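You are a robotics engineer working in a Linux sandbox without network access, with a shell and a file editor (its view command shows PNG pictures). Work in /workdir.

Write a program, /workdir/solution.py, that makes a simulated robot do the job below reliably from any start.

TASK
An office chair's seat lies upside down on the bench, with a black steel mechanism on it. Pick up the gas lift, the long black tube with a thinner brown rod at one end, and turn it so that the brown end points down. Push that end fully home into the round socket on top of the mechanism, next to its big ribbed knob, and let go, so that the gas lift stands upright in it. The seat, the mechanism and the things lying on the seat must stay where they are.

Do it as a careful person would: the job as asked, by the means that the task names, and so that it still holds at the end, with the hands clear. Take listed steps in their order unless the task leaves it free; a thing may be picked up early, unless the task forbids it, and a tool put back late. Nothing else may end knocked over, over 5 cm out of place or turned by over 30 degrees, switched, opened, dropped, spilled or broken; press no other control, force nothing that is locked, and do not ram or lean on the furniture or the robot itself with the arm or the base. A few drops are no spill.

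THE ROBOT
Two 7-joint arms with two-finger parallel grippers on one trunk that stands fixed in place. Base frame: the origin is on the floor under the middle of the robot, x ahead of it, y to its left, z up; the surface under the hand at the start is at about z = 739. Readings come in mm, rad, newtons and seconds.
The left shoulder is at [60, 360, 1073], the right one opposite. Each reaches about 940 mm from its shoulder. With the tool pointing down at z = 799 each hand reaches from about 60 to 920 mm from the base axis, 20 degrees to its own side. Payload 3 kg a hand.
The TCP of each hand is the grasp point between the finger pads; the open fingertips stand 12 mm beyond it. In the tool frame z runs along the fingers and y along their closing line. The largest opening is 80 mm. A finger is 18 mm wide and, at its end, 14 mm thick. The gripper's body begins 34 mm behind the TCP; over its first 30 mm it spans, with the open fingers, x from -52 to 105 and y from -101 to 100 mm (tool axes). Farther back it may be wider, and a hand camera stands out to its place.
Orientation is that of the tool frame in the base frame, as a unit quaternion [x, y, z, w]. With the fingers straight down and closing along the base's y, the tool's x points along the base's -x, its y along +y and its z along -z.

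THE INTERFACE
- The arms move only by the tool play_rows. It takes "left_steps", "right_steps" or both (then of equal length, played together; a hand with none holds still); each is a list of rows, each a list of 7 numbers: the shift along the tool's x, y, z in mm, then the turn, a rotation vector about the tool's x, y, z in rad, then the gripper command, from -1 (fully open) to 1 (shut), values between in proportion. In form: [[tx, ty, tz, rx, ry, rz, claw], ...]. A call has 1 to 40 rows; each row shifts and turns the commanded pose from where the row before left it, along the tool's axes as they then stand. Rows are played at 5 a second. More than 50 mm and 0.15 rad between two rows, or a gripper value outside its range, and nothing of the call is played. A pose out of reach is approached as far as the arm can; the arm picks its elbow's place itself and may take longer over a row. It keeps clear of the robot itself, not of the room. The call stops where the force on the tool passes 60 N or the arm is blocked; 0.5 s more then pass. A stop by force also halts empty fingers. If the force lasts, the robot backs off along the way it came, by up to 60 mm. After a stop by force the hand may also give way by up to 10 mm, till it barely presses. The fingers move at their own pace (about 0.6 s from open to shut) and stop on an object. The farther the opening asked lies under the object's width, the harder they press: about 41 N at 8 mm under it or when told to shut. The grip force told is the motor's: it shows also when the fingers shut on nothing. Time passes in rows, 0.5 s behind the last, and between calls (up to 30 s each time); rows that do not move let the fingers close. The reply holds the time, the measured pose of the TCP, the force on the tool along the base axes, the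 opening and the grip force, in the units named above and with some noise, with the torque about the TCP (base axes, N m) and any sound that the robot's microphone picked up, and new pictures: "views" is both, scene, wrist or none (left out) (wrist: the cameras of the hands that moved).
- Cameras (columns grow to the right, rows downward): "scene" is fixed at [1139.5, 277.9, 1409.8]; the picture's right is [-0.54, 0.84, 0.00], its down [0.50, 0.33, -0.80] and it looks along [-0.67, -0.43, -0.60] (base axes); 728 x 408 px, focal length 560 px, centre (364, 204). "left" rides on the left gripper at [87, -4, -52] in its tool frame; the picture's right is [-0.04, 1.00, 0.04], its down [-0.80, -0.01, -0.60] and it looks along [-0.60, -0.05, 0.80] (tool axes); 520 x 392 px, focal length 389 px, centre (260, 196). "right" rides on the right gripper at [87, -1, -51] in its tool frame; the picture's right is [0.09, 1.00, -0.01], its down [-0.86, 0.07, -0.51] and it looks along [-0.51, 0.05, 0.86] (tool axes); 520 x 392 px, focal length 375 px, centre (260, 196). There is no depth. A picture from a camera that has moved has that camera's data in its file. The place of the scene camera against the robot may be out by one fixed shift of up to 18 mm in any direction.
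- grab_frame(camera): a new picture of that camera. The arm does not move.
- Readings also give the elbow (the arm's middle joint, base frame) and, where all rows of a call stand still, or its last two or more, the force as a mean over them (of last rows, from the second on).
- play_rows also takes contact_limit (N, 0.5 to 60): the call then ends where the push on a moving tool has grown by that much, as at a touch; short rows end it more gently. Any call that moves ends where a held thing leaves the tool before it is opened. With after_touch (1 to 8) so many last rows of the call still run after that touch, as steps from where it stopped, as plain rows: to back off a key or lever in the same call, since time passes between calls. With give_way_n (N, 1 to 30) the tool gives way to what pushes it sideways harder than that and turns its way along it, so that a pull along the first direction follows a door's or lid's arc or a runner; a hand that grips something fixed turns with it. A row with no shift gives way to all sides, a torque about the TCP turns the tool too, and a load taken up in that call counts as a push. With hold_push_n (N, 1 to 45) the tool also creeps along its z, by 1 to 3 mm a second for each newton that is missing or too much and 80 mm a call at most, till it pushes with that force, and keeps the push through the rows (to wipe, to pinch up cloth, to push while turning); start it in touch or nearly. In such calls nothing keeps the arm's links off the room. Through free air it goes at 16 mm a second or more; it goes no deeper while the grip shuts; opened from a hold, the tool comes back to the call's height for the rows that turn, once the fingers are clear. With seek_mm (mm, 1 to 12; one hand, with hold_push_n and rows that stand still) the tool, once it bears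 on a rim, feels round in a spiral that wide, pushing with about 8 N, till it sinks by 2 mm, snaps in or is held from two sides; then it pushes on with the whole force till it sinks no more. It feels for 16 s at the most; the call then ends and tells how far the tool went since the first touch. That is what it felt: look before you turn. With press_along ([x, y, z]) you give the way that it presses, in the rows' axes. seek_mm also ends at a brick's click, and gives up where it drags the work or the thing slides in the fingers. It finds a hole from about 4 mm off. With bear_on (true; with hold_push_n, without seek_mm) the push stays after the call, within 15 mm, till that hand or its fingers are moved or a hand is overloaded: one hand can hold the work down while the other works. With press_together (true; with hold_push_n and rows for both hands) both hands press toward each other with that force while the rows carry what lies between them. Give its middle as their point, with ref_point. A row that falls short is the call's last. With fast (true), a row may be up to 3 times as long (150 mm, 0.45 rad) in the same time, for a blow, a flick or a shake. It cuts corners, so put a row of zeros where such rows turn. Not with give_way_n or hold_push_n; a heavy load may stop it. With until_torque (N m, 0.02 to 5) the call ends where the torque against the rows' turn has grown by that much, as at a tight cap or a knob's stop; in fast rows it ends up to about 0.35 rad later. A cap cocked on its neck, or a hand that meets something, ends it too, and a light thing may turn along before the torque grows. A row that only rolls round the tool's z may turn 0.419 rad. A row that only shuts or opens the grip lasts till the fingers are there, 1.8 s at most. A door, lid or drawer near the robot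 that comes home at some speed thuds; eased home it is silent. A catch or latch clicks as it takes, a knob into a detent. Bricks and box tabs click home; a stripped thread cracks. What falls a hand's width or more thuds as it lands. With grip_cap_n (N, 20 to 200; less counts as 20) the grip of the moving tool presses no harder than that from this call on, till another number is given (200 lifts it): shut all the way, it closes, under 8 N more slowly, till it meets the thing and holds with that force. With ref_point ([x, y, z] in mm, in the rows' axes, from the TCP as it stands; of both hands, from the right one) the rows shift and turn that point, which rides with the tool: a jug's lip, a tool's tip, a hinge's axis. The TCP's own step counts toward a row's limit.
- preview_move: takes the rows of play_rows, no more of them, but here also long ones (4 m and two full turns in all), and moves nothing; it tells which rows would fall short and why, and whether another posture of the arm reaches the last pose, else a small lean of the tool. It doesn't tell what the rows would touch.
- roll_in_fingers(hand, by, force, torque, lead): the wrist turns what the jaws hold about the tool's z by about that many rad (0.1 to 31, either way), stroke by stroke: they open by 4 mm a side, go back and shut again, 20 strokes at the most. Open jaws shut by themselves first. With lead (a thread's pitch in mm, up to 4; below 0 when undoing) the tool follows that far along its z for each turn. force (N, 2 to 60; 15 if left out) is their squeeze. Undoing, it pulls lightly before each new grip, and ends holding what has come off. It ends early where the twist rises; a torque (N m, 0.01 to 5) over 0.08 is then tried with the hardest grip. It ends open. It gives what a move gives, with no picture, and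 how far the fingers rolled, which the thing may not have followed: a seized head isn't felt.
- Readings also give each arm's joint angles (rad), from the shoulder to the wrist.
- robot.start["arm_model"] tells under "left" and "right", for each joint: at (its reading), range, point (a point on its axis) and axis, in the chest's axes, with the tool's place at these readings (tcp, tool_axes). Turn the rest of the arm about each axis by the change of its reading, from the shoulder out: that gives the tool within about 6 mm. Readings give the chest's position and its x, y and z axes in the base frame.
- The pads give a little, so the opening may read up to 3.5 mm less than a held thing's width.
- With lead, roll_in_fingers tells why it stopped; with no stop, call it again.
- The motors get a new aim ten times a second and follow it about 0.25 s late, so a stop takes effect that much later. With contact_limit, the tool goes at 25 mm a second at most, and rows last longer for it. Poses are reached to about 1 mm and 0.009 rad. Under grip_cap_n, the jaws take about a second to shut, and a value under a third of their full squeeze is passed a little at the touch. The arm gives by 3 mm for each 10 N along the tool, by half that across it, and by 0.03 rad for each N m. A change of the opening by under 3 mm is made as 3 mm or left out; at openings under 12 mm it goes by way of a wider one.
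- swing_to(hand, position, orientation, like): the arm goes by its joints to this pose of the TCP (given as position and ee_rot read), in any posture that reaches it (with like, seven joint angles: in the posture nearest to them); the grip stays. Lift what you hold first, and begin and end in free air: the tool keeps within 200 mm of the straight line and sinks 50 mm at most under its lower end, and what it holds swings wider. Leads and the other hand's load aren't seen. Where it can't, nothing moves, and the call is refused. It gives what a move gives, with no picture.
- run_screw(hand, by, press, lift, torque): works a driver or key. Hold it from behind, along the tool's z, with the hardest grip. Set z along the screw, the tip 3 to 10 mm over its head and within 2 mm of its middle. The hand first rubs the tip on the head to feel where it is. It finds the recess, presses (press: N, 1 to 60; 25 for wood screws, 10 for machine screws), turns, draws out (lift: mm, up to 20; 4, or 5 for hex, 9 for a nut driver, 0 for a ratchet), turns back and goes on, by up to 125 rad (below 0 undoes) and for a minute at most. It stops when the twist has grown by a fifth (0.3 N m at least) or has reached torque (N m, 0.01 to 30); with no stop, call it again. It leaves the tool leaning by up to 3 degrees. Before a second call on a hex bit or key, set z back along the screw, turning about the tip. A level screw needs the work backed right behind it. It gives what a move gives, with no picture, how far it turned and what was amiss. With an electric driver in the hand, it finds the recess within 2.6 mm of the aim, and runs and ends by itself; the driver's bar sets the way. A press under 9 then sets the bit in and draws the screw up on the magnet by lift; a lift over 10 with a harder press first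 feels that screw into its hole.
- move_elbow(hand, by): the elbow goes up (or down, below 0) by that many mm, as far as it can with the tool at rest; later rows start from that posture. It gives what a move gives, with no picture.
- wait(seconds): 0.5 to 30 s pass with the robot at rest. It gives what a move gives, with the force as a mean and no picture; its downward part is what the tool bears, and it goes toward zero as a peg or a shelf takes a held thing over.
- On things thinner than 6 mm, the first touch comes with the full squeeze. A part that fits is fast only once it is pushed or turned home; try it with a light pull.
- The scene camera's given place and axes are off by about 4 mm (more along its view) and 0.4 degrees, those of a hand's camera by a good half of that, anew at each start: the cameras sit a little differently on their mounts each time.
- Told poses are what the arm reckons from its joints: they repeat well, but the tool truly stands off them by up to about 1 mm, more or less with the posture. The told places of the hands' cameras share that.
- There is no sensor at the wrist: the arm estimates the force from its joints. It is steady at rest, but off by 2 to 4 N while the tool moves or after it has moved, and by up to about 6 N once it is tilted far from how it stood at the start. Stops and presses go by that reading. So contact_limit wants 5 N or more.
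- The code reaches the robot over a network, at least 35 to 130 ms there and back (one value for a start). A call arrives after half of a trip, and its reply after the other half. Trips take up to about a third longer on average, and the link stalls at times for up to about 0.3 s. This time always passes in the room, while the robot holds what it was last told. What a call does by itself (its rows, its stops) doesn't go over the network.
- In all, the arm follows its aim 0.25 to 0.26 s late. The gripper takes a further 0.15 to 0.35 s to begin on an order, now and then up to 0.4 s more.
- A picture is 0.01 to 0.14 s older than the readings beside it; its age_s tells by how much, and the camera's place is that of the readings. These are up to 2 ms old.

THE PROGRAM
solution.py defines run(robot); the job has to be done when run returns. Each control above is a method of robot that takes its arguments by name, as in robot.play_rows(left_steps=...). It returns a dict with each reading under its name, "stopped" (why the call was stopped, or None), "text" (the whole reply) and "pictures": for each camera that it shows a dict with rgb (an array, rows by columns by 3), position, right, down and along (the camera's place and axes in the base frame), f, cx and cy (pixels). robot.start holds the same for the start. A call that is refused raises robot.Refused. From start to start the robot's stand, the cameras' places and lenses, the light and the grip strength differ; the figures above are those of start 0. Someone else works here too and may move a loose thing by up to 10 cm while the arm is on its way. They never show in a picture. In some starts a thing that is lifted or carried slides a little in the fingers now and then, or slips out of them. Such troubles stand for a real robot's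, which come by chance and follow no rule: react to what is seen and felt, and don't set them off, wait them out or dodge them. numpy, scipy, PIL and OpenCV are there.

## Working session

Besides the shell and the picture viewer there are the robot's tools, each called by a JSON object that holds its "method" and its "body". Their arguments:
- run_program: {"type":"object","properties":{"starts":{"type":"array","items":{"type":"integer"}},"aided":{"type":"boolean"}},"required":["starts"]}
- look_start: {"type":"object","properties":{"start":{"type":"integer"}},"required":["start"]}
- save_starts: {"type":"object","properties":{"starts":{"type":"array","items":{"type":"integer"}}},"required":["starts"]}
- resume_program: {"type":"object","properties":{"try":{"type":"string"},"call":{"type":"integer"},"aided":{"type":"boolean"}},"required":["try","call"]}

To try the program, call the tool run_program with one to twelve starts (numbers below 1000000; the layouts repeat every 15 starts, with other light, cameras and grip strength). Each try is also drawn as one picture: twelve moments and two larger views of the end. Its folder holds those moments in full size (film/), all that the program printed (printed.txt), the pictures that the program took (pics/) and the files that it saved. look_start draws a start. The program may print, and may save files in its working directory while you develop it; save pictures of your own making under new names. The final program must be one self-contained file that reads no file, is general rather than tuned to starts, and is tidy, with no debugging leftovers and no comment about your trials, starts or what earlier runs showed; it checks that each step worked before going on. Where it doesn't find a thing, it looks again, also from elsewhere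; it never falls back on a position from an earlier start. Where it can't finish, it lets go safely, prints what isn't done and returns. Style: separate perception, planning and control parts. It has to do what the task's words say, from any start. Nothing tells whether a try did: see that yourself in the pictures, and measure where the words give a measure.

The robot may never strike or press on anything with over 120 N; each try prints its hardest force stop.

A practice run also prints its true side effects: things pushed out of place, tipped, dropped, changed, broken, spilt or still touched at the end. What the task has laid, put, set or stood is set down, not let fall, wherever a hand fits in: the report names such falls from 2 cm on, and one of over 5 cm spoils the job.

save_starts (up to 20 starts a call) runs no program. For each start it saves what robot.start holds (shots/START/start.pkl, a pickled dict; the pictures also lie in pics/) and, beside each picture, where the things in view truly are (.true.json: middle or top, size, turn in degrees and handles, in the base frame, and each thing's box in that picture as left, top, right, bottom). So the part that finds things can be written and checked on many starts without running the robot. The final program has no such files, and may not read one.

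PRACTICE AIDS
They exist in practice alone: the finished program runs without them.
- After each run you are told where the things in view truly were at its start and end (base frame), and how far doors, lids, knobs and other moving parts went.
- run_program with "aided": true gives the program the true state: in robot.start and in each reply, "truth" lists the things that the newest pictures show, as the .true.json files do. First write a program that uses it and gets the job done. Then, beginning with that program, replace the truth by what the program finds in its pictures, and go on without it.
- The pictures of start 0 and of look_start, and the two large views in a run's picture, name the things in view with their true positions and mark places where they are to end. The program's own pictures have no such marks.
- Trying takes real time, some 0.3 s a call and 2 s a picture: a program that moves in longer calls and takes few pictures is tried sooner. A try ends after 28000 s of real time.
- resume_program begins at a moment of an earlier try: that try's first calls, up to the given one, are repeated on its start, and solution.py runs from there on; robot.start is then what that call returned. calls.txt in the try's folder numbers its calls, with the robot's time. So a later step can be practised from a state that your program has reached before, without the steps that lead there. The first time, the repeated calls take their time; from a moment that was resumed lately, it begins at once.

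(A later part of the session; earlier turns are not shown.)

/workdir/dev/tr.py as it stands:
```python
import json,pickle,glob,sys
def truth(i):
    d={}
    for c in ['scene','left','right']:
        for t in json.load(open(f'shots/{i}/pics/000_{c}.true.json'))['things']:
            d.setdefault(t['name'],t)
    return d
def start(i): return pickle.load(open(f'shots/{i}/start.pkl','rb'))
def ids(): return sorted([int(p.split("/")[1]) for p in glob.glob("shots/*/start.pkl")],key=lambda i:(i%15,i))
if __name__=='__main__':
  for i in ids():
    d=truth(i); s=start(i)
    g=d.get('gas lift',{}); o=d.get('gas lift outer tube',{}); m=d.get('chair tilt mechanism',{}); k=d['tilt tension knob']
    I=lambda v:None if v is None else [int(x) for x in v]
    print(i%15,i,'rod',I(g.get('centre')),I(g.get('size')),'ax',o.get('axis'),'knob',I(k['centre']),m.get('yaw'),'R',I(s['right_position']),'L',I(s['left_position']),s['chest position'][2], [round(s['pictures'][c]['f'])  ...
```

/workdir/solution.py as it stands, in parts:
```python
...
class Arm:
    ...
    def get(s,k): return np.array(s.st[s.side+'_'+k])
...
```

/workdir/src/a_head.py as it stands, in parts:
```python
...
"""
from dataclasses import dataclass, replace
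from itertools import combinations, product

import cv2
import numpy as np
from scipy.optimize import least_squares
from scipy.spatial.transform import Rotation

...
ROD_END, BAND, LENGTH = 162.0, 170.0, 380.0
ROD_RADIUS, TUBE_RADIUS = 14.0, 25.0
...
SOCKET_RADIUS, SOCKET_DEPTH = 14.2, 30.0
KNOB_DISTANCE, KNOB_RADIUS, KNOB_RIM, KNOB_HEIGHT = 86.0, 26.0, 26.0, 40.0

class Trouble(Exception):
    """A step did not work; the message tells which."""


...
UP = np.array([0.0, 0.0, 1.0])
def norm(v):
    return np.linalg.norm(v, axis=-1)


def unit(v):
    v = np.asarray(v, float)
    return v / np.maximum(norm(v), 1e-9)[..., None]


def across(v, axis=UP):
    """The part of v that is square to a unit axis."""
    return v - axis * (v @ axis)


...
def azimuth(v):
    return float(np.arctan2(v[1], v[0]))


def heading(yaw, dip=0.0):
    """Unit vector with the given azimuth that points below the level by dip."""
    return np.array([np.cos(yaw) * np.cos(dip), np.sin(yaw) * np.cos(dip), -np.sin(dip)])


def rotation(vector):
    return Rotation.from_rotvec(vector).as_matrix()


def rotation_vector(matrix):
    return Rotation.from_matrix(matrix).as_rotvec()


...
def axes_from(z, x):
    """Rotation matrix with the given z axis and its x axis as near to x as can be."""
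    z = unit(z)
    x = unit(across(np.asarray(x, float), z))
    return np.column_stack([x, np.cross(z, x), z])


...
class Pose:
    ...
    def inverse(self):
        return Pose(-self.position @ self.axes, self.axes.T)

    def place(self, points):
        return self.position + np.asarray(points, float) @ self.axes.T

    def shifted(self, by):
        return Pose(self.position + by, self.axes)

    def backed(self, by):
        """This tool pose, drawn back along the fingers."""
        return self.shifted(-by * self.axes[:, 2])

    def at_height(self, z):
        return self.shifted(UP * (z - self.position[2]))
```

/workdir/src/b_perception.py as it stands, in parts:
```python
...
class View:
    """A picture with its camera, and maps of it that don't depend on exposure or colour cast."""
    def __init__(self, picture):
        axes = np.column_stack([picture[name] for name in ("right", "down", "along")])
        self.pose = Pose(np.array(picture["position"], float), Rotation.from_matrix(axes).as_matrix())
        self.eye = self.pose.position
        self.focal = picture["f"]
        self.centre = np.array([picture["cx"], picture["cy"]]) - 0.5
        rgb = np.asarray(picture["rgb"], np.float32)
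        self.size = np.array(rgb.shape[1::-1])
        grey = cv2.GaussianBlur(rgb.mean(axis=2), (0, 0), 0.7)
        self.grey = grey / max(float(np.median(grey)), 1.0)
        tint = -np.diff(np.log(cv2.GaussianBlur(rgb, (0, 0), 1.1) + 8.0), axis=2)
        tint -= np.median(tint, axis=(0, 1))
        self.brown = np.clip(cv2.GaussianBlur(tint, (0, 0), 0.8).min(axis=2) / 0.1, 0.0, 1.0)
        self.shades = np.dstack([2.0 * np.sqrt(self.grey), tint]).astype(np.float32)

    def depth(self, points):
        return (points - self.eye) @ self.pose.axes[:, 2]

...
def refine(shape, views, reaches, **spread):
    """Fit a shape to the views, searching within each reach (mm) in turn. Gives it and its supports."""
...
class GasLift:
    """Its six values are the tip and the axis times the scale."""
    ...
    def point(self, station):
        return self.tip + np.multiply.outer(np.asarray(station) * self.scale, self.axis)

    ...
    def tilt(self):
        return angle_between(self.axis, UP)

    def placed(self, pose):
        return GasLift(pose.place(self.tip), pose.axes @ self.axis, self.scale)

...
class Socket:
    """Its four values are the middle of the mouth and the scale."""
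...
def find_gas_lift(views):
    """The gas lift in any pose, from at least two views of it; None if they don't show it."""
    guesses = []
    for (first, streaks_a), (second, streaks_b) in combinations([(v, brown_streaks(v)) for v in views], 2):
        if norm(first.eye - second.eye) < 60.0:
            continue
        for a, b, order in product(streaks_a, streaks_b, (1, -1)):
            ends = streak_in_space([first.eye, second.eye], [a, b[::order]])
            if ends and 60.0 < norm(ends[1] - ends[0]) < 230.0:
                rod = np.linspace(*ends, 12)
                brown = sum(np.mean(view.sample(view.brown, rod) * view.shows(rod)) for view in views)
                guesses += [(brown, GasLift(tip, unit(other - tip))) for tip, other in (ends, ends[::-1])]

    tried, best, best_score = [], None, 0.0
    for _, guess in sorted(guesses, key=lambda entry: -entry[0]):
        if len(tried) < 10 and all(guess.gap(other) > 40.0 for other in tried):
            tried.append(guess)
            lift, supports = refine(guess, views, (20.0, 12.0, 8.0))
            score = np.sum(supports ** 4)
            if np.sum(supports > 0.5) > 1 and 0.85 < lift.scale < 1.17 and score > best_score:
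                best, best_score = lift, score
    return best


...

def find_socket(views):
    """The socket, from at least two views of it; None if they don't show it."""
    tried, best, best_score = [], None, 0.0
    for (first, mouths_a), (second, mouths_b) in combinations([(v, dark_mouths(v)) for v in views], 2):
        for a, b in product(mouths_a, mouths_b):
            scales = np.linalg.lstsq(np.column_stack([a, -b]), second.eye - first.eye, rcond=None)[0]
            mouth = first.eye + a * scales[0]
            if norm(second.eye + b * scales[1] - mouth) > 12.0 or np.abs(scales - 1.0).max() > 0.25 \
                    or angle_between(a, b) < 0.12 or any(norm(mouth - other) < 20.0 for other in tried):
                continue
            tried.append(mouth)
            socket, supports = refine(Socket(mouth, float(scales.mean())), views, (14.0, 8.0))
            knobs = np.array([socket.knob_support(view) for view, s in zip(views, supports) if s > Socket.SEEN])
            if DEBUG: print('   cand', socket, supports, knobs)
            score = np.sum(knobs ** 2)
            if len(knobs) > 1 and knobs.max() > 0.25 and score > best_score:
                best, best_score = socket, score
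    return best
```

View /workdir/runs/005_start0/film.png

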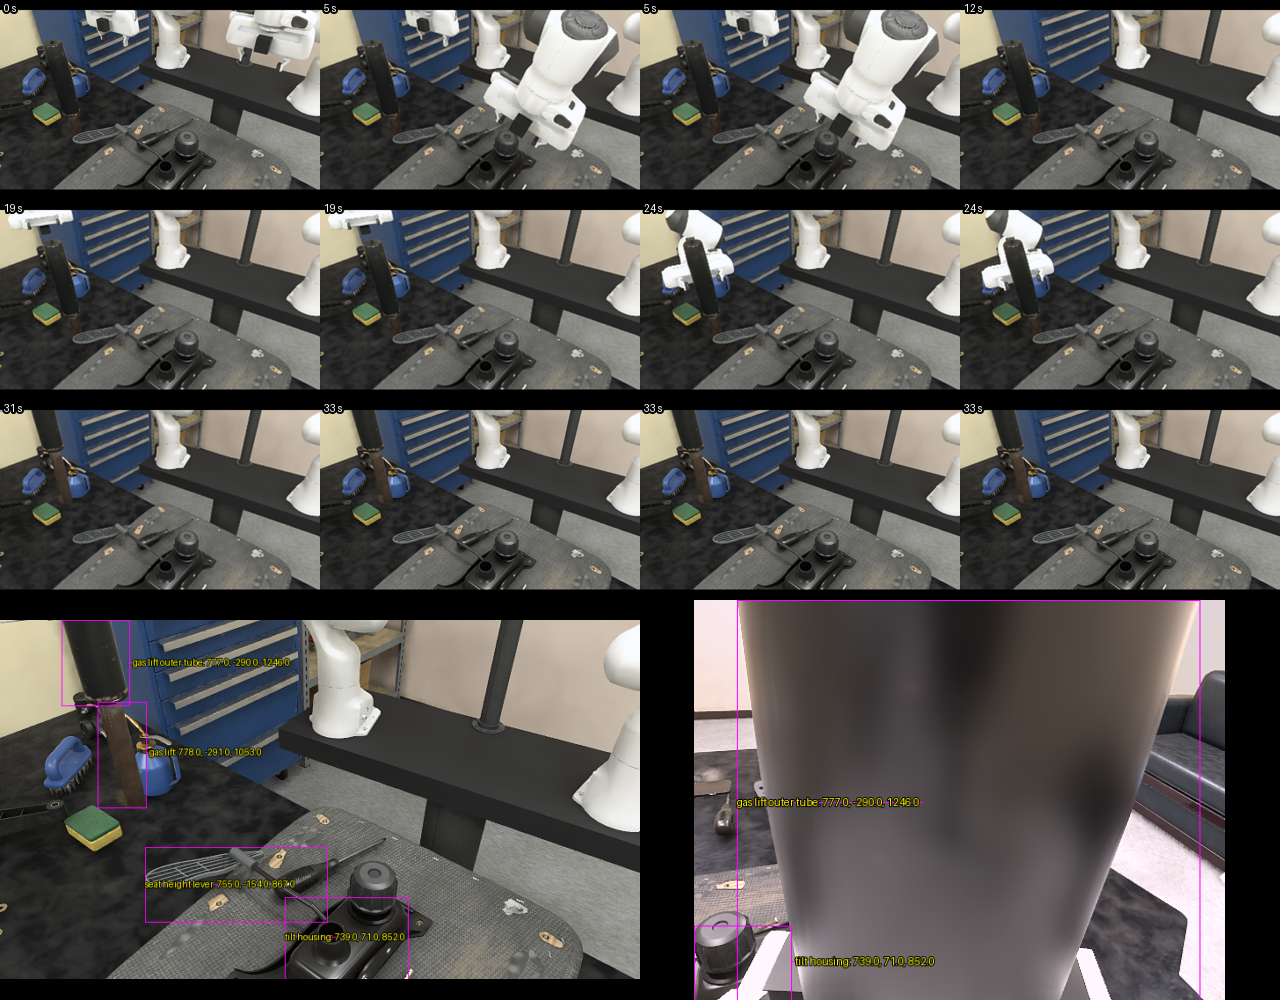

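```bash
cd /workdir && python - <<'EOF'
import sys; sys.path.insert(0,'dev')
from tr import *
import numpy as np
A=np.array([np.r_[start(i)['right_position'],start(i)['left_position'],start(i)['chest position']] for i in ids()])
print(A.min(0),A.max(0))
EOF
cat > src/c_planning.py <<'EOF'

# ======================================================================================================
# Planning
# ======================================================================================================

@dataclass(frozen=True)
class Build:
    """What planning needs to know of an arm. inward is the sign of y that points to the other arm."""
    shoulder: np.ndarray
    inward: float
    camera: Pose

    def viewing_pose(self, eye, target):
        along = unit(target - eye)
        return Pose(eye, axes_from(along, np.cross(UP, along))) @ self.camera.inverse()

    def rest_pose(self):
        return Pose(self.shoulder + [370.0, 0.0, 180.0], axes_from(-UP, [-1.0, 0.0, 0.0]))

    def survey_poses(self, attempt):
        """Three views of the bench from above its near side; each attempt aims at another part of it."""
        mirror = np.array([1.0, self.inward, 1.0])
        target = self.shoulder + mirror * SURVEY_TARGETS[attempt]
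        return [self.viewing_pose(self.shoulder + mirror * eye, target) for eye in SURVEY_EYES]

    def level_yaws(self, point):
        """Ways for level fingers to point at a place. Straight out from the shoulder the wrist would lock."""
        return azimuth(point - self.shoulder) + self.inward * np.radians([48.0, 39.0, 30.0])

    def watch_arcs(self, socket, holder_yaw):
        """Arcs of poses that look at the socket, each well clear of a hand that holds the gas lift over it."""
        for first, last in ((125.0, 175.0), (110.0, 160.0), (97.0, 143.0), (85.0, 125.0)):
            yaws = holder_yaw + self.inward * np.radians(np.linspace(first, last, 3))
            yield [self.viewing_pose(socket.mouth - WATCH_RANGE * heading(yaw, WATCH_DIP), socket.mouth + 50.0 * UP)
                   for yaw in yaws]


@dataclass(frozen=True)
class Grip:
    """A way to take the tube: where along it, from which direction, and from how far to look on the way."""
    station: float
    way: np.ndarray
    stand_offs: tuple
    spare_opening: float

    def pose(self, lift):
        return Pose(lift.point(self.station), axes_from(across(self.way, lift.axis), lift.axis)).backed(1.0)

    def entry(self, lift):
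        """A pose before the grip that stays clear of the gas lift even if that has been moved."""
        pose = self.pose(lift).backed(230.0)
        return pose.at_height(max(pose.position[2], lift.point(LENGTH)[2] + 50.0))

    def opening(self, lift):
        return min(2.0 * TUBE_RADIUS * lift.scale + self.spare_opening, FULL_OPENING)


def side_grip(station, yaw):
    return Grip(station, heading(yaw), (200.0, 120.0, 65.0), FULL_OPENING)


def grips_for(build, lift, socket):
    """Ways to pick the gas lift up, best first.

    A standing one is taken high up, over the things around it. A lying one is taken at its centre of mass,
    with the wrist leaning so that the hand's body clears the seat."""
    if lift.tilt() < STANDING_TILT:
        return [side_grip(HIGH_STATION, yaw) for yaw in build.level_yaws(lift.tip)]
    side = unit(np.cross(lift.axis, UP))
    to_seat = side * np.sign(side @ (socket.mouth - lift.tip))
    outward = unit(across(lift.point(BALANCE_STATION) - build.shoulder))
    return [Grip(BALANCE_STATION, unit(lean - UP), (220.0, 130.0, 65.0), 22.0)
            for lean in (0.18 * to_seat, 0.35 * to_seat, 0.0 * to_seat, 0.5 * outward)]


def lifting_path(pose, lift, socket):
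    """Up a little, out from under the seat's lever, and up over everything on the seat."""
    away = unit(across(lift.tip - socket.mouth))
    raised = pose.shifted(35.0 * UP + 20.0 * away)
    rise = max(socket.mouth[2] + CARRY_HEIGHT - lift.tip[2] - 35.0, 10.0)
    return [pose.shifted(15.0 * UP), raised, raised.shifted(rise * UP)]


def upright_pose(held, tip, yaw):
    """The tool pose that holds the gas lift (given in the tool's frame) upright with its tip at a place."""
    axes = axes_from(UP, heading(yaw)) @ axes_from(held.axis, [0.0, 0.0, 1.0]).T
    return Pose(tip - axes @ held.tip, axes)


def insertion_path(build, held, socket, yaw):
    """The way over and into the socket, with some room to spare for corrections."""
    mouth = socket.mouth + 20.0 * unit(across(socket.mouth - build.shoulder))
    return [upright_pose(held, mouth + height * UP, yaw) for height in (CARRY_HEIGHT, -2.0 * SOCKET_DEPTH)]


def meeting_place(socket):
    """Where the rod's tip hangs while both hands can reach the tube."""
    return np.array([600.0, 0.0, socket.mouth[2] + CARRY_HEIGHT])

EOF
cat > src/d_control.py <<'EOF'

# ======================================================================================================
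# Control
# ======================================================================================================

class Link:
    """The robot, with its newest readings and the sounds heard since they were last cleared."""

    def __init__(self, robot):
        self.robot = robot
        self.readings = dict(robot.start)
        self.sounds = ""

    def call(self, control, **arguments):
        try:
            reply = getattr(self.robot, control)(**arguments)
        except self.robot.Refused as refusal:
            raise Trouble(f"the robot refused {control}: {refusal}") from refusal
        self.readings.update(reply)
        self.sounds += str(reply.get("heard") or "")
        return reply


class Hand:
    FAST, CARRY, SLOW = (45.0, 0.14), (28.0, 0.1), (10.0, 0.04)    # mm and rad a row

    def __init__(self, link, side):
        self.link, self.side = link, side
        self.claw = -1.0
        start = link.readings
        shoulder = start["chest position"] + np.array(start["arm_model"][side]["point"][0]) @ start["chest axes"]
        self.build = Build(shoulder, -np.sign(shoulder[1]), self.pose.inverse() @ View(start["pictures"][side]).pose)
        self.easy_posture = self.reading("joint angles").tolist()

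    def reading(self, name):
        return np.array(self.link.readings[f"{self.side}_{name}"], float)

    @property
    def pose(self):
        return Pose(self.reading("position"), Rotation.from_quat(self.reading("ee_rot")).as_matrix())

    def holds_tube(self):
        return self.claw > 0.0 and 1.6 * TUBE_RADIUS < self.reading("grip_width") < 2.4 * TUBE_RADIUS

    def look(self):
        return View(self.link.call("grab_frame", camera=self.side)["pictures"][self.side])

    def still_rows(self, count):
        return [[0.0] * 6 + [self.claw]] * count

    def rows_through(self, path, pace):
        rows, start = [], self.pose
        for goal in path:
            shift, turn = goal.position - start.position, rotation_vector(start.axes.T @ goal.axes)
            count = int(max(norm(shift) / pace[0], norm(turn) / pace[1])) + 1
            rows += [np.r_[shift @ start.axes @ rotation(turn * i / count) / count, turn / count, self.claw].tolist()
                     for i in range(count)]
            start = goal
        return rows

    def reaches(self, *path):
        rows = self.rows_through(path, (120.0, 0.35))
        return "fall short" not in self.link.call("preview_move", **{f"{self.side}_steps": rows})["text"]

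    def play(self, rows, **options):
        """Play rows and tell why they were stopped, or None."""
        held, stopped = self.holds_tube(), None
        for first in range(0, len(rows), 40):
            stopped = self.link.call("play_rows", **{f"{self.side}_steps": rows[first:first + 40]}, **options)["stopped"]
            if held and not self.holds_tube():
                raise Trouble("the gas lift slipped out of the fingers")
            if stopped:
                break
        return stopped

    def move(self, *path, pace=None):
        pace = pace or (self.CARRY if self.holds_tube() else self.FAST)
        stopped = self.play(self.rows_through(path, pace) + self.still_rows(1))
        if stopped:
            raise Trouble(f"a free move was {stopped}")

    def settle(self, pose):
        """Move to a pose and take up what the arm's give leaves over."""
        self.move(pose)
        for _ in range(3):
            if norm(self.pose.position - pose.position) < 0.4 \
                    and norm(rotation_vector(self.pose.axes.T @ pose.axes)) < 0.002:
                break
            self.move(pose)

    def travel(self, pose):
        """Go to a pose in free air: straight if the joints allow it, else by another posture."""
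        if self.reaches(pose):
            self.move(pose)
        else:
            self.link.call("swing_to", hand=self.side, position=pose.position.tolist(),
                           orientation=Rotation.from_matrix(pose.axes).as_quat().tolist(), like=self.easy_posture)

    def feel_to(self, pose):
        """Move slowly towards a pose, stopping at a touch. Tells whether there was one."""
        return bool(self.play(self.rows_through([pose], (5.0, 0.03)), contact_limit=TOUCH_FORCE))

    def push_down(self, force):
        self.play(self.still_rows(10), hold_push_n=force, press_along=(-UP @ self.pose.axes).tolist())

    def set_opening(self, opening):
        self.claw = float(1.0 - 2.0 * opening / FULL_OPENING)
        self.play(self.still_rows(3))

    def draw_back(self, distance=150.0):
        self.move(self.pose.backed(60.0), pace=self.SLOW)
        self.move(self.pose.backed(distance - 60.0))

    def rest(self):
        self.travel(self.build.rest_pose())

EOF
cat > src/e_job.py <<'EOF'

# ======================================================================================================
# The job
# ======================================================================================================

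class Job:
    def __init__(self, robot):
        self.link = Link(robot)
        self.hands = [Hand(self.link, "right"), Hand(self.link, "left")]
        self.holder, self.watcher = self.hands
        self.socket = None
        self.held = None            # the gas lift in the frame of the holder's tool
        self.watch_arc = None       # the watcher stands at its first pose

    def held_lift(self):
        return self.held.placed(self.holder.pose)

    def step_back(self):
        """The hands may start close to a standing gas lift, so they first go straight towards the trunk."""
        for hand in self.hands:
            hand.move(hand.pose.shifted([min(hand.build.rest_pose().position[0] - hand.pose.position[0], 0.0), 0.0, 0.0]))

    def survey(self):
        """Find the socket and the gas lift, looking elsewhere until both are seen."""
        views = []
        for attempt in range(len(SURVEY_TARGETS)):
            for hand in self.hands:
                for pose in hand.build.survey_poses(attempt):
                    hand.travel(pose)
                    views.append(hand.look())
            lift = find_gas_lift(views[-6:])
            self.socket = lift and find_socket(views, lift.tip[2])
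            if self.socket:
                return lift
        raise Trouble("the gas lift and the socket were not both found")

    def take(self, hand, lift, grip):
        """Close a hand on the tube, checking on the way in that the gas lift is still where it was seen."""
        hand.set_opening(grip.opening(lift))
        for distance in grip.stand_offs:
            hand.move(grip.pose(lift).backed(distance))
            lift = follow_gas_lift(lift, hand.look())
            if lift is None:
                hand.move(hand.pose.backed(grip.stand_offs[0] - distance))
                raise Trouble("the gas lift is no longer where it was seen")
        hand.feel_to(grip.pose(lift))
        if norm(hand.pose.position - grip.pose(lift).position) < 7.0:
            hand.set_opening(0.0)
        if not hand.holds_tube():
            hand.set_opening(grip.opening(lift))
            hand.draw_back()
            raise Trouble("the fingers did not get hold of the tube")
        seen = lift.placed(hand.pose.inverse())
        between_pads = np.array([1.0, 0.0, 1.0])
        self.held = GasLift(seen.tip * between_pads, unit(seen.axis * between_pads), seen.scale)

    def pick_up(self, lift):
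        """Take the gas lift with a hand that reaches it, and hold it upright over the things on the seat."""
        for self.holder, self.watcher in sorted(permutations(self.hands),
                                                key=lambda pair: norm(pair[0].build.shoulder - lift.point(BAND))):
            grip = next((grip for grip in grips_for(self.holder.build, lift, self.socket)
                         if self.holder.reaches(grip.entry(lift), grip.pose(lift))), None)
            if grip:
                break
        else:
            raise Trouble("no hand reaches the gas lift")
        self.watcher.rest()
        self.holder.move(grip.entry(lift))
        self.take(self.holder, lift, grip)
        *off_the_bench, high = lifting_path(self.holder.pose, self.held_lift(), self.socket)
        self.holder.move(*off_the_bench, pace=Hand.SLOW)
        self.holder.move(high)
        if lift.tilt() > STANDING_TILT:
            tip = high.at_height(self.socket.mouth[2] + CARRY_HEIGHT).position
            self.holder.travel(upright_pose(self.held, tip, self.holder.build.level_yaws(tip)[0]))

    def insertion_yaw(self):
        build = self.holder.build
        return next((yaw for yaw in build.level_yaws(self.socket.mouth)
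                     if self.holder.reaches(*insertion_path(build, self.held, self.socket, yaw))), None)

    def pass_over(self, station):
        """Hand the upright gas lift to the other hand, which takes it from the opposite side."""
        giver, taker = self.holder, self.watcher
        yaw = giver.build.inward * np.pi / 2.0
        giver.move(upright_pose(self.held, meeting_place(self.socket), yaw))
        grip, lift = side_grip(station, -yaw), self.held_lift()
        taker.travel(grip.entry(lift))
        self.take(taker, lift, grip)
        self.holder, self.watcher = taker, giver
        giver.set_opening(FULL_OPENING)
        giver.draw_back(230.0)
        giver.rest()

    def bring_to_socket(self):
        """Post the watcher, and carry the gas lift to where the socket now is."""
        yaw = self.insertion_yaw()
        if yaw is None:
            self.pass_over(PASSING_STATION)
            yaw = self.insertion_yaw()
        if yaw is None:
            raise Trouble("no hand reaches the socket")
        self.holder.move(upright_pose(self.held, self.socket.mouth + CARRY_HEIGHT * UP, yaw))
        self.watch_arc = next((arc for arc in self.watcher.build.watch_arcs(self.socket, yaw)
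                               if self.watcher.reaches(*arc)), None)
        if self.watch_arc is None:
            raise Trouble("the free hand can't get a view of the socket")
        self.watcher.move(self.watch_arc[0])
        return yaw

    def observe(self):
        """See socket and gas lift from both ends of the watcher's arc. Gives the gas lift."""
        views = [self.watcher.look()]
        self.watcher.move(*self.watch_arc[1:])
        self.watch_arc.reverse()
        views.append(self.watcher.look())
        self.socket, lift = locate_together(self.socket, self.held_lift(), views)
        return lift

    def line_up(self, yaw):
        """Hold the rod upright just over the socket's mouth."""
        for _ in range(6):
            lift = self.observe()
            self.held = lift.placed(self.holder.pose.inverse())
            hover = self.socket.mouth + HOVER_HEIGHT * UP
            self.holder.settle(upright_pose(self.held, hover, yaw))
            if norm(across(lift.tip - hover)) < 2.0 and norm(lift.tip - hover) < 8.0 and lift.tilt() < 0.02:
                return
        raise Trouble("the rod could not be lined up with the socket")

    def depth(self):
        return (self.socket.mouth[2] - self.held_lift().tip[2]) / self.held.scale

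    def lower_into_socket(self, yaw):
        for _ in range(4):
            self.line_up(yaw)
            hover = self.holder.pose
            self.link.sounds = ""
            self.holder.feel_to(hover.shifted(-(HOVER_HEIGHT + SOCKET_DEPTH * self.held.scale + 4.0) * UP))
            if self.depth() > 0.5 * SOCKET_DEPTH or "snap" in self.link.sounds:
                return
            self.holder.move(hover, pace=Hand.SLOW)
        raise Trouble("the rod keeps landing on the socket's rim")

    def push_home(self):
        for force in PUSH_FORCES:
            self.holder.push_down(force)
            if "snap" in self.link.sounds:
                break
        self.holder.push_down(TOUCH_FORCE)

    def let_go(self):
        lift = self.held_lift()
        self.holder.set_opening(FULL_OPENING)
        self.holder.draw_back()
        self.held = lift.placed(self.holder.pose.inverse())
        lift = self.observe()
        print("final", lift, self.socket, self.link.sounds)

    def run(self):
        self.step_back()
        lift = self.survey()
        self.pick_up(lift)
        yaw = self.bring_to_socket()
        self.lower_into_socket(yaw)
        self.push_home()
        self.let_go()


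def run(robot):
    Job(robot).run()
EOF
python - <<'EOF'
import re
p='/workdir/src/b_perception.py'; s=open(p).read()
s=s.replace('''def find_socket(views):
    """The socket, from at least two views of it; None if they don't show it."""''','''def find_socket(views, lowest):
    """The socket, above a height and next to its knob, from at least two views; None if they don't show it."""''')
s=s.replace('''np.abs(scales - 1.0).max() > 0.25 \\
''','''np.abs(scales - 1.0).max() > 0.25 or mouth[2] < lowest \\
''')
s=s.replace('''            if DEBUG: print('   cand', socket, supports, knobs)
            score = np.sum(knobs ** 2)
            if len(knobs) > 1 and knobs.max() > 0.25 and score > best_score:
                best, best_score = socket, score
    return best
''','''            if np.sum(knobs > 0.55) > 1 and (best is None or socket.mouth[2] > best.mouth[2]):
                best = socket
    return best


def follow_gas_lift(lift, view):
    """The gas lift corrected by one more view, or None if that view doesn't show it about there."""
    free, supports = refine(lift, [view], (16.0, 8.0), turn=0.05, rescale=0.005)
    allowed = 8.0 + 0.04 * norm(view.eye - lift.point(PASSING_STATION))
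    if supports[0] < 0.4 or norm(free.point(PASSING_STATION) - lift.point(PASSING_STATION)) > allowed:
        return None
    return refine(lift, [view], (16.0, 6.0), shift=4.0, turn=0.02, rescale=0.015)[0]


def locate_together(socket, lift, views):
    """Socket and gas lift from the same views, each pinned to the socket so that the camera's error cancels."""
    socket, supports = refine(socket, views, (16.0, 8.0), shift=10.0, rise=4.0, rescale=0.04)
    if supports.min() < 0.6:
        socket = find_socket(views, socket.mouth[2] - 30.0)
    if socket is None:
        raise Trouble("the socket is not to be seen")
    views = [view.shifted(socket.mouth - refine(socket, [view], (8.0, 2.0), rise=0.01)[0].mouth) for view in views]
    lift, supports = refine(lift, views, (25.0, 10.0, 4.0), rescale=0.01)
    if supports.min() < 0.5:
        lift = find_gas_lift(views)
    if lift is None:
        raise Trouble("the rod is not to be seen over the socket")
    return socket, lift
''')
s=s.replace('''    tried, best, best_score = [], None, 0.0
    for (first, mouths_a)''','''    tried, best = [], None
    for (first, mouths_a)''')
s=s.replace('''    def depth(self, points):''','''    def shifted(self, by):
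        view = copy(self)
        view.pose = self.pose.shifted(by)
        return view

    @property
    def eye(self):
        return self.pose.position

    def depth(self, points):''').replace('''        self.eye = self.pose.position
''','')
open(p,'w').write(s)
p='/workdir/src/a_head.py'; s=open(p).read()
s=s.replace('''from dataclasses import dataclass, replace
from itertools import combinations, product
''','''from copy import copy
from dataclasses import dataclass
from itertools import combinations, permutations, product
''').replace('from scipy.optimize import least_squares\n','')
s=s.replace('''

class Trouble''','''
# Where the tube is gripped, and the tilt up to which the gas lift counts as standing.
BALANCE_STATION, PASSING_STATION, HIGH_STATION = 198.0, 258.0, 316.0
STANDING_TILT = 0.5

# Heights of the rod's tip over the socket's mouth.
CARRY_HEIGHT, HOVER_HEIGHT = KNOB_HEIGHT + 40.0, 28.0

# Camera places and aims for the survey, from a shoulder: ahead, towards the other arm, up.
SURVEY_EYES = ((280.0, 220.0, 210.0), (350.0, 90.0, 300.0), (280.0, -40.0, 210.0))
SURVEY_TARGETS = ((640.0, 260.0, -280.0), (450.0, 260.0, -330.0), (700.0, -50.0, -280.0))
WATCH_RANGE, WATCH_DIP = 380.0, 0.72

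FULL_OPENING = 80.0
TOUCH_FORCE, PUSH_FORCES = 8.0, (30.0, 45.0, 45.0)


class Trouble''')
open(p,'w').write(s)
EOF
cat > dev/wrap.py <<'EOF'


# ---- dev logging ----
import pickle as _pk, sys as _sys, traceback as _tb
np.set_printoptions(precision=2,suppress=True,linewidth=250)
_LOG=open('log.txt','w'); _REC=[]; _T={}; _PICS=[]
def _log(*a): print(*a,file=_LOG); _LOG.flush()
def _tl():
    g=np.array(_T['gas lift']['centre']); o=np.array(_T['gas lift outer tube']['centre']); k=_T['gas lift']['size'][2]/180
    a=unit(o-g); return GasLift(g-a*90*k,a,k)
def _ts():
    k=_T['gas lift']['size'][2]/180; return Socket(np.array(_T['tilt housing']['pivot'])+UP*48.8*k,k)
def _who(n=2):
    f=_sys._getframe(n); o=[]
    while f:
        if f.f_code.co_name in dir(Job) and f.f_code.co_name!='run': o.append(f.f_code.co_name)
        f=f.f_back
    return '<'.join(o[:2])
_call=Link.call; _N=[0]
def _c(self,control,**a):
    r=_call(self,control,**a); _N[0]+=1
    for t in r.get('truth') or []: _T[t['name']]=t
    side='left' if 'left_steps' in a or a.get('hand')=='left' or a.get('camera')=='left' else 'right'
    g=lambda k:np.array(self.readings[side+'_'+k])
    if control=='preview_move':
        if 'every row' not in r['text']: _log(_N[0],'  preview',_who(),r['text'][:230])
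    elif control=='grab_frame': _log(_N[0],'  look',side,'#%d'%len(_PICS))
    else: _log(_N[0],'t',r.get('t'),_who(),control[:5],side[0],{k:v for k,v in a.items() if k in('hold_push_n','contact_limit')} or '',g('position'),'F',g('ft_force'),'w',g('grip_width'),'q',g('joint angles'),r.get('heard') or '',r['stopped'] or '', 'SHORT' if 'short' in r['text'] else '')
    return r
Link.call=_c
_vi=View.__init__
def _v(self,p):
    _vi(self,p); self.n=len(_PICS); _PICS.append((dict(p),dict(_T)))
View.__init__=_v
def _err(s):
    try:
        if isinstance(s,tuple): return ' | '.join(map(_err,s))
        if isinstance(s,GasLift):
            o=f'lift {s.tip} ax {s.axis*57.3} k {s.scale:.3f}'
            if _T: L=_tl(); o+=f' err tip {s.tip-L.tip} s260 {s.point(260)-L.point(260)} k {s.scale/L.scale:.3f}'
            return o
        if isinstance(s,Socket):
            o=f'sock {s.mouth} k {s.scale:.3f}'
            if _T: S=_ts(); o+=f' err {s.mouth-S.mouth} k {s.scale/S.scale:.3f}'
            return o
    except KeyError: pass
    return str(s)
def _plain(x):
    if isinstance(x,View): return ('view',x.n)
    if isinstance(x,(list,tuple)): return [_plain(y) for y in x]
    if isinstance(x,GasLift): return ('lift',x.tip,x.axis,x.scale)
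    if isinstance(x,Socket): return ('socket',x.mouth,x.scale)
    return x
def _spy(name):
    f=globals()[name]
    def g(*a,**k):
        _REC.append([name,_plain(a),None]); r=f(*a,**k); _REC[-1][2]=_plain(r); _log('    >>',name,_err(r)); return r
    globals()[name]=g
for _n in('find_gas_lift','find_socket','follow_gas_lift','locate_together'): _spy(_n)
_ti=Trouble.__init__
def _t(self,*a): _ti(self,*a); _log('!! TROUBLE',*a); print('!!',_N[0],*a)
Trouble.__init__=_t
_run=run
def run(robot):
    for t in robot.start.get('truth') or []: _T[t['name']]=t
    try: _run(robot)
    except Trouble: pass
    except Exception: print(_tb.format_exc()[-700:])
    finally: _pk.dump((_PICS,_REC),open('rec.pkl','wb'))
EOF
cat > mk.sh <<'EOF'
#!/bin/sh
cd /workdir; cat src/*.py "$@" > solution.py; python -m py_compile solution.py && wc -l solution.py
EOF
chmod +x mk.sh; ./mk.sh dev/wrap.py
```

```text
[ 4.6360e+02 -3.6020e+02  9.2420e+02  4.4000e+02  1.1070e+02  9.4910e+02
 -2.0000e-01 -3.0000e-01  1.0728e+03] [ 6.6730e+02 -6.5800e+01  1.1508e+03  6.5180e+02  3.6990e+02  1.1604e+03
  3.0000e-01  2.0000e-01  1.0733e+03]
960 solution.py
```

{"method": "run_program", "body": {"starts": [0,1,4], "aided": true}}

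```text
start 0: the program ran to its end; ended at 117 s after 102 calls; force stops 0; side effects: none; picture: runs/011_start0/film.png
truly, at the start (base frame, mm): tilt housing middle [739.0, 71.0, 852.0], turned to -0.0 degrees (shut 0.0, open 10.0); gas lift outer tube middle [777.0, -290.0, 1028.0], slid to -0.0 (shut 0.0, open 106.0); tilt tension knob middle [693.0, 76.0, 908.0], turned to 0.0 degrees (shut 0.0, open 720.0); seat height lever middle [755.0, -154.0, 867.0], turned to -0.0 degrees (shut 0.0, open 9.0); gas lift middle [777.0, -290.0, 835.0], turned -98.0 degrees; machine screw middle [634.0, 29.0, 830.0], turned -97.0 degrees; long cross-head screwdriver middle [616.0, -30.0, 832.0], turned -21.0 degrees; machine screw middle [744.0, 160.0, 824.0], turned 73.0 degrees; oil can middle [551.0, -596.0, 838.0], turned 106.0 degrees; chair tilt mechanism middle [760.0, 68.0, 840.0], turned -97.0 degrees; chair seat middle [754.0, 68.0, 785.0], turned -97.0 degrees; sponge middle [730.0, -544.0, 757.0]
truly, at the end (base frame, mm): tilt housing middle [738.0, 72.0, 852.0], turned to -0.0 degrees (shut 0.0, open 10.0); gas lift outer tube middle [785.0, 67.0, 1154.0], slid to -0.0 (shut 0.0, open 106.0); gas lift middle [785.0, 67.0, 962.0], turned -73.0 degrees; tilt tension knob middle [692.0, 78.0, 908.0], turned to 0.0 degrees (shut 0.0, open 720.0); machine screw middle [744.0, 160.0, 824.0], turned 73.0 degrees; seat height lever middle [756.0, -152.0, 867.0], turned to -0.0 degrees (shut 0.0, open 9.0); machine screw middle [634.0, 29.0, 830.0], turned -97.0 degrees; chair tilt mechanism middle [759.0, 70.0, 840.0], turned -96.0 degrees; long cross-head screwdriver middle [616.0, -30.0, 832.0], turned -21.0 degrees; chair seat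 middle [754.0, 68.0, 785.0], turned -97.0 degrees
truly, parts that move: tilt housing turns from 0 (shut) to 10 (open) degrees: -0 at the start, -0 to -0 on the way, -0 at the end; gas lift outer tube slides from 0 (shut) to 106 (open) mm: -0 at the start, -0 to -0 on the way, -0 at the end; tilt tension knob turns from 0 (shut) to 720 (open) degrees: 0 at the start, 0 to 0 on the way, 0 at the end; seat height lever turns from 0 (shut) to 9 (open) degrees: -0 at the start, -0 to -0 on the way, -0 at the end
!! 102 the socket is not to be seen

start 1: the program ran to its end; ended at 28 s after 28 calls; force stops 0; side effects: none; picture: runs/011_start1/film.png
truly, at the start (base frame, mm): tilt housing middle [742.0, 202.0, 778.0], turned to -0.0 degrees (shut 0.0, open 10.0); tilt tension knob middle [700.0, 202.0, 830.0], turned to 0.0 degrees (shut 0.0, open 720.0); machine screw middle [736.0, 283.0, 753.0], turned 80.0 degrees; machine screw middle [652.0, 152.0, 759.0], turned -90.0 degrees; chair tilt mechanism middle [761.0, 202.0, 768.0], turned -90.0 degrees; long cross-head screwdriver middle [642.0, 97.0, 761.0], turned -14.0 degrees; chair seat middle [756.0, 202.0, 718.0], turned -90.0 degrees; gas lift outer tube middle [553.0, -125.0, 700.0], slid to -0.0 (shut 0.0, open 97.0); seat height lever middle [782.0, 1.0, 793.0], turned to -0.0 degrees (shut 0.0, open 9.0); gas lift middle [727.0, -108.0, 700.0], turned -84.0 degrees
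truly, at the end (base frame, mm): tilt housing middle [742.0, 202.0, 778.0], turned to -0.0 degrees (shut 0.0, open 10.0); gas lift outer tube middle [553.0, -125.0, 700.0], slid to -0.0 (shut 0.0, open 97.0); gas lift middle [727.0, -108.0, 700.0], turned -84.0 degrees; seat height lever middle [782.0, 1.0, 793.0], turned to -0.0 degrees (shut 0.0, open 9.0); long cross-head screwdriver middle [642.0, 97.0, 761.0], turned -14.0 degrees; machine screw middle [652.0, 152.0, 759.0], turned -90.0 degrees; tilt tension knob middle [700.0, 202.0, 830.0], turned to 0.0 degrees (shut 0.0, open 720.0); sponge middle [817.0, -423.0, 692.0]; chair tilt mechanism middle [761.0, 202.0, 768.0], turned -90.0 degrees; chair seat middle [756.0, 202.0, 718.0], turned -90.0 degrees; scrubbing brush middle [729.0, -536.0, 717.0], turned -50.0 degrees
truly, parts that move: tilt housing turns from 0 (shut) to 10 (open) degrees: -0 at the start, -0 to -0 on the way, -0 at the end; tilt tension knob turns from 0 (shut) to 720 (open) degrees: 0 at the start, 0 to 0 on the way, 0 at the end; gas lift outer tube slides from 0 (shut) to 97 (open) mm: -0 at the start, -0 to -0 on the way, -0 at the end; seat height lever turns from 0 (shut) to 9 (open) degrees: -0 at the start, -0 to -0 on the way, -0 at the end
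!! 28 the gas lift is no longer where it was seen

start 4: the program ran to its end; ended at 26 s after 28 calls; force stops 0; side effects: none; picture: runs/011_start4/film.png
truly, at the start (base frame, mm): tilt housing middle [817.0, 191.0, 740.0], turned to -0.0 degrees (shut 0.0, open 10.0); tilt tension knob middle [776.0, 188.0, 789.0], turned to 0.0 degrees (shut 0.0, open 720.0); gas lift outer tube middle [660.0, -113.0, 665.0], slid to -0.0 (shut 0.0, open 93.0); machine screw middle [805.0, 268.0, 716.0], turned 84.0 degrees; machine screw middle [733.0, 137.0, 721.0], turned -85.0 degrees; chair tilt mechanism middle [835.0, 192.0, 730.0], turned -85.0 degrees; long cross-head screwdriver middle [728.0, 83.0, 723.0], turned -10.0 degrees; seat height lever middle [869.0, 1.0, 753.0], turned to -0.0 degrees (shut 0.0, open 9.0); gas lift middle [828.0, -110.0, 665.0], turned -89.0 degrees; chair seat middle [830.0, 191.0, 682.0], turned -85.0 degrees; sponge middle [914.0, -286.0, 657.0]
truly, at the end (base frame, mm): tilt housing middle [817.0, 191.0, 740.0], turned to -0.0 degrees (shut 0.0, open 10.0); gas lift outer tube middle [660.0, -113.0, 665.0], slid to -0.0 (shut 0.0, open 93.0); gas lift middle [828.0, -110.0, 665.0], turned -89.0 degrees; seat height lever middle [869.0, 1.0, 753.0], turned to -0.0 degrees (shut 0.0, open 9.0); long cross-head screwdriver middle [728.0, 83.0, 723.0], turned -10.0 degrees; sponge middle [914.0, -286.0, 657.0]; machine screw middle [733.0, 137.0, 721.0], turned -85.0 degrees; tilt tension knob middle [776.0, 188.0, 789.0], turned to 0.0 degrees (shut 0.0, open 720.0); chair tilt mechanism middle [835.0, 192.0, 730.0], turned -85.0 degrees; chair seat middle [830.0, 191.0, 682.0], turned -85.0 degrees
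truly, parts that move: tilt housing turns from 0 (shut) to 10 (open) degrees: -0 at the start, -0 to -0 on the way, -0 at the end; tilt tension knob turns from 0 (shut) to 720 (open) degrees: 0 at the start, 0 to 0 on the way, 0 at the end; gas lift outer tube slides from 0 (shut) to 93 (open) mm: -0 at the start, -0 to -0 on the way, -0 at the end; seat height lever turns from 0 (shut) to 9 (open) degrees: -0 at the start, -0 to -0 on the way, -0 at the end
!! 28 the gas lift is no longer where it was seen
```

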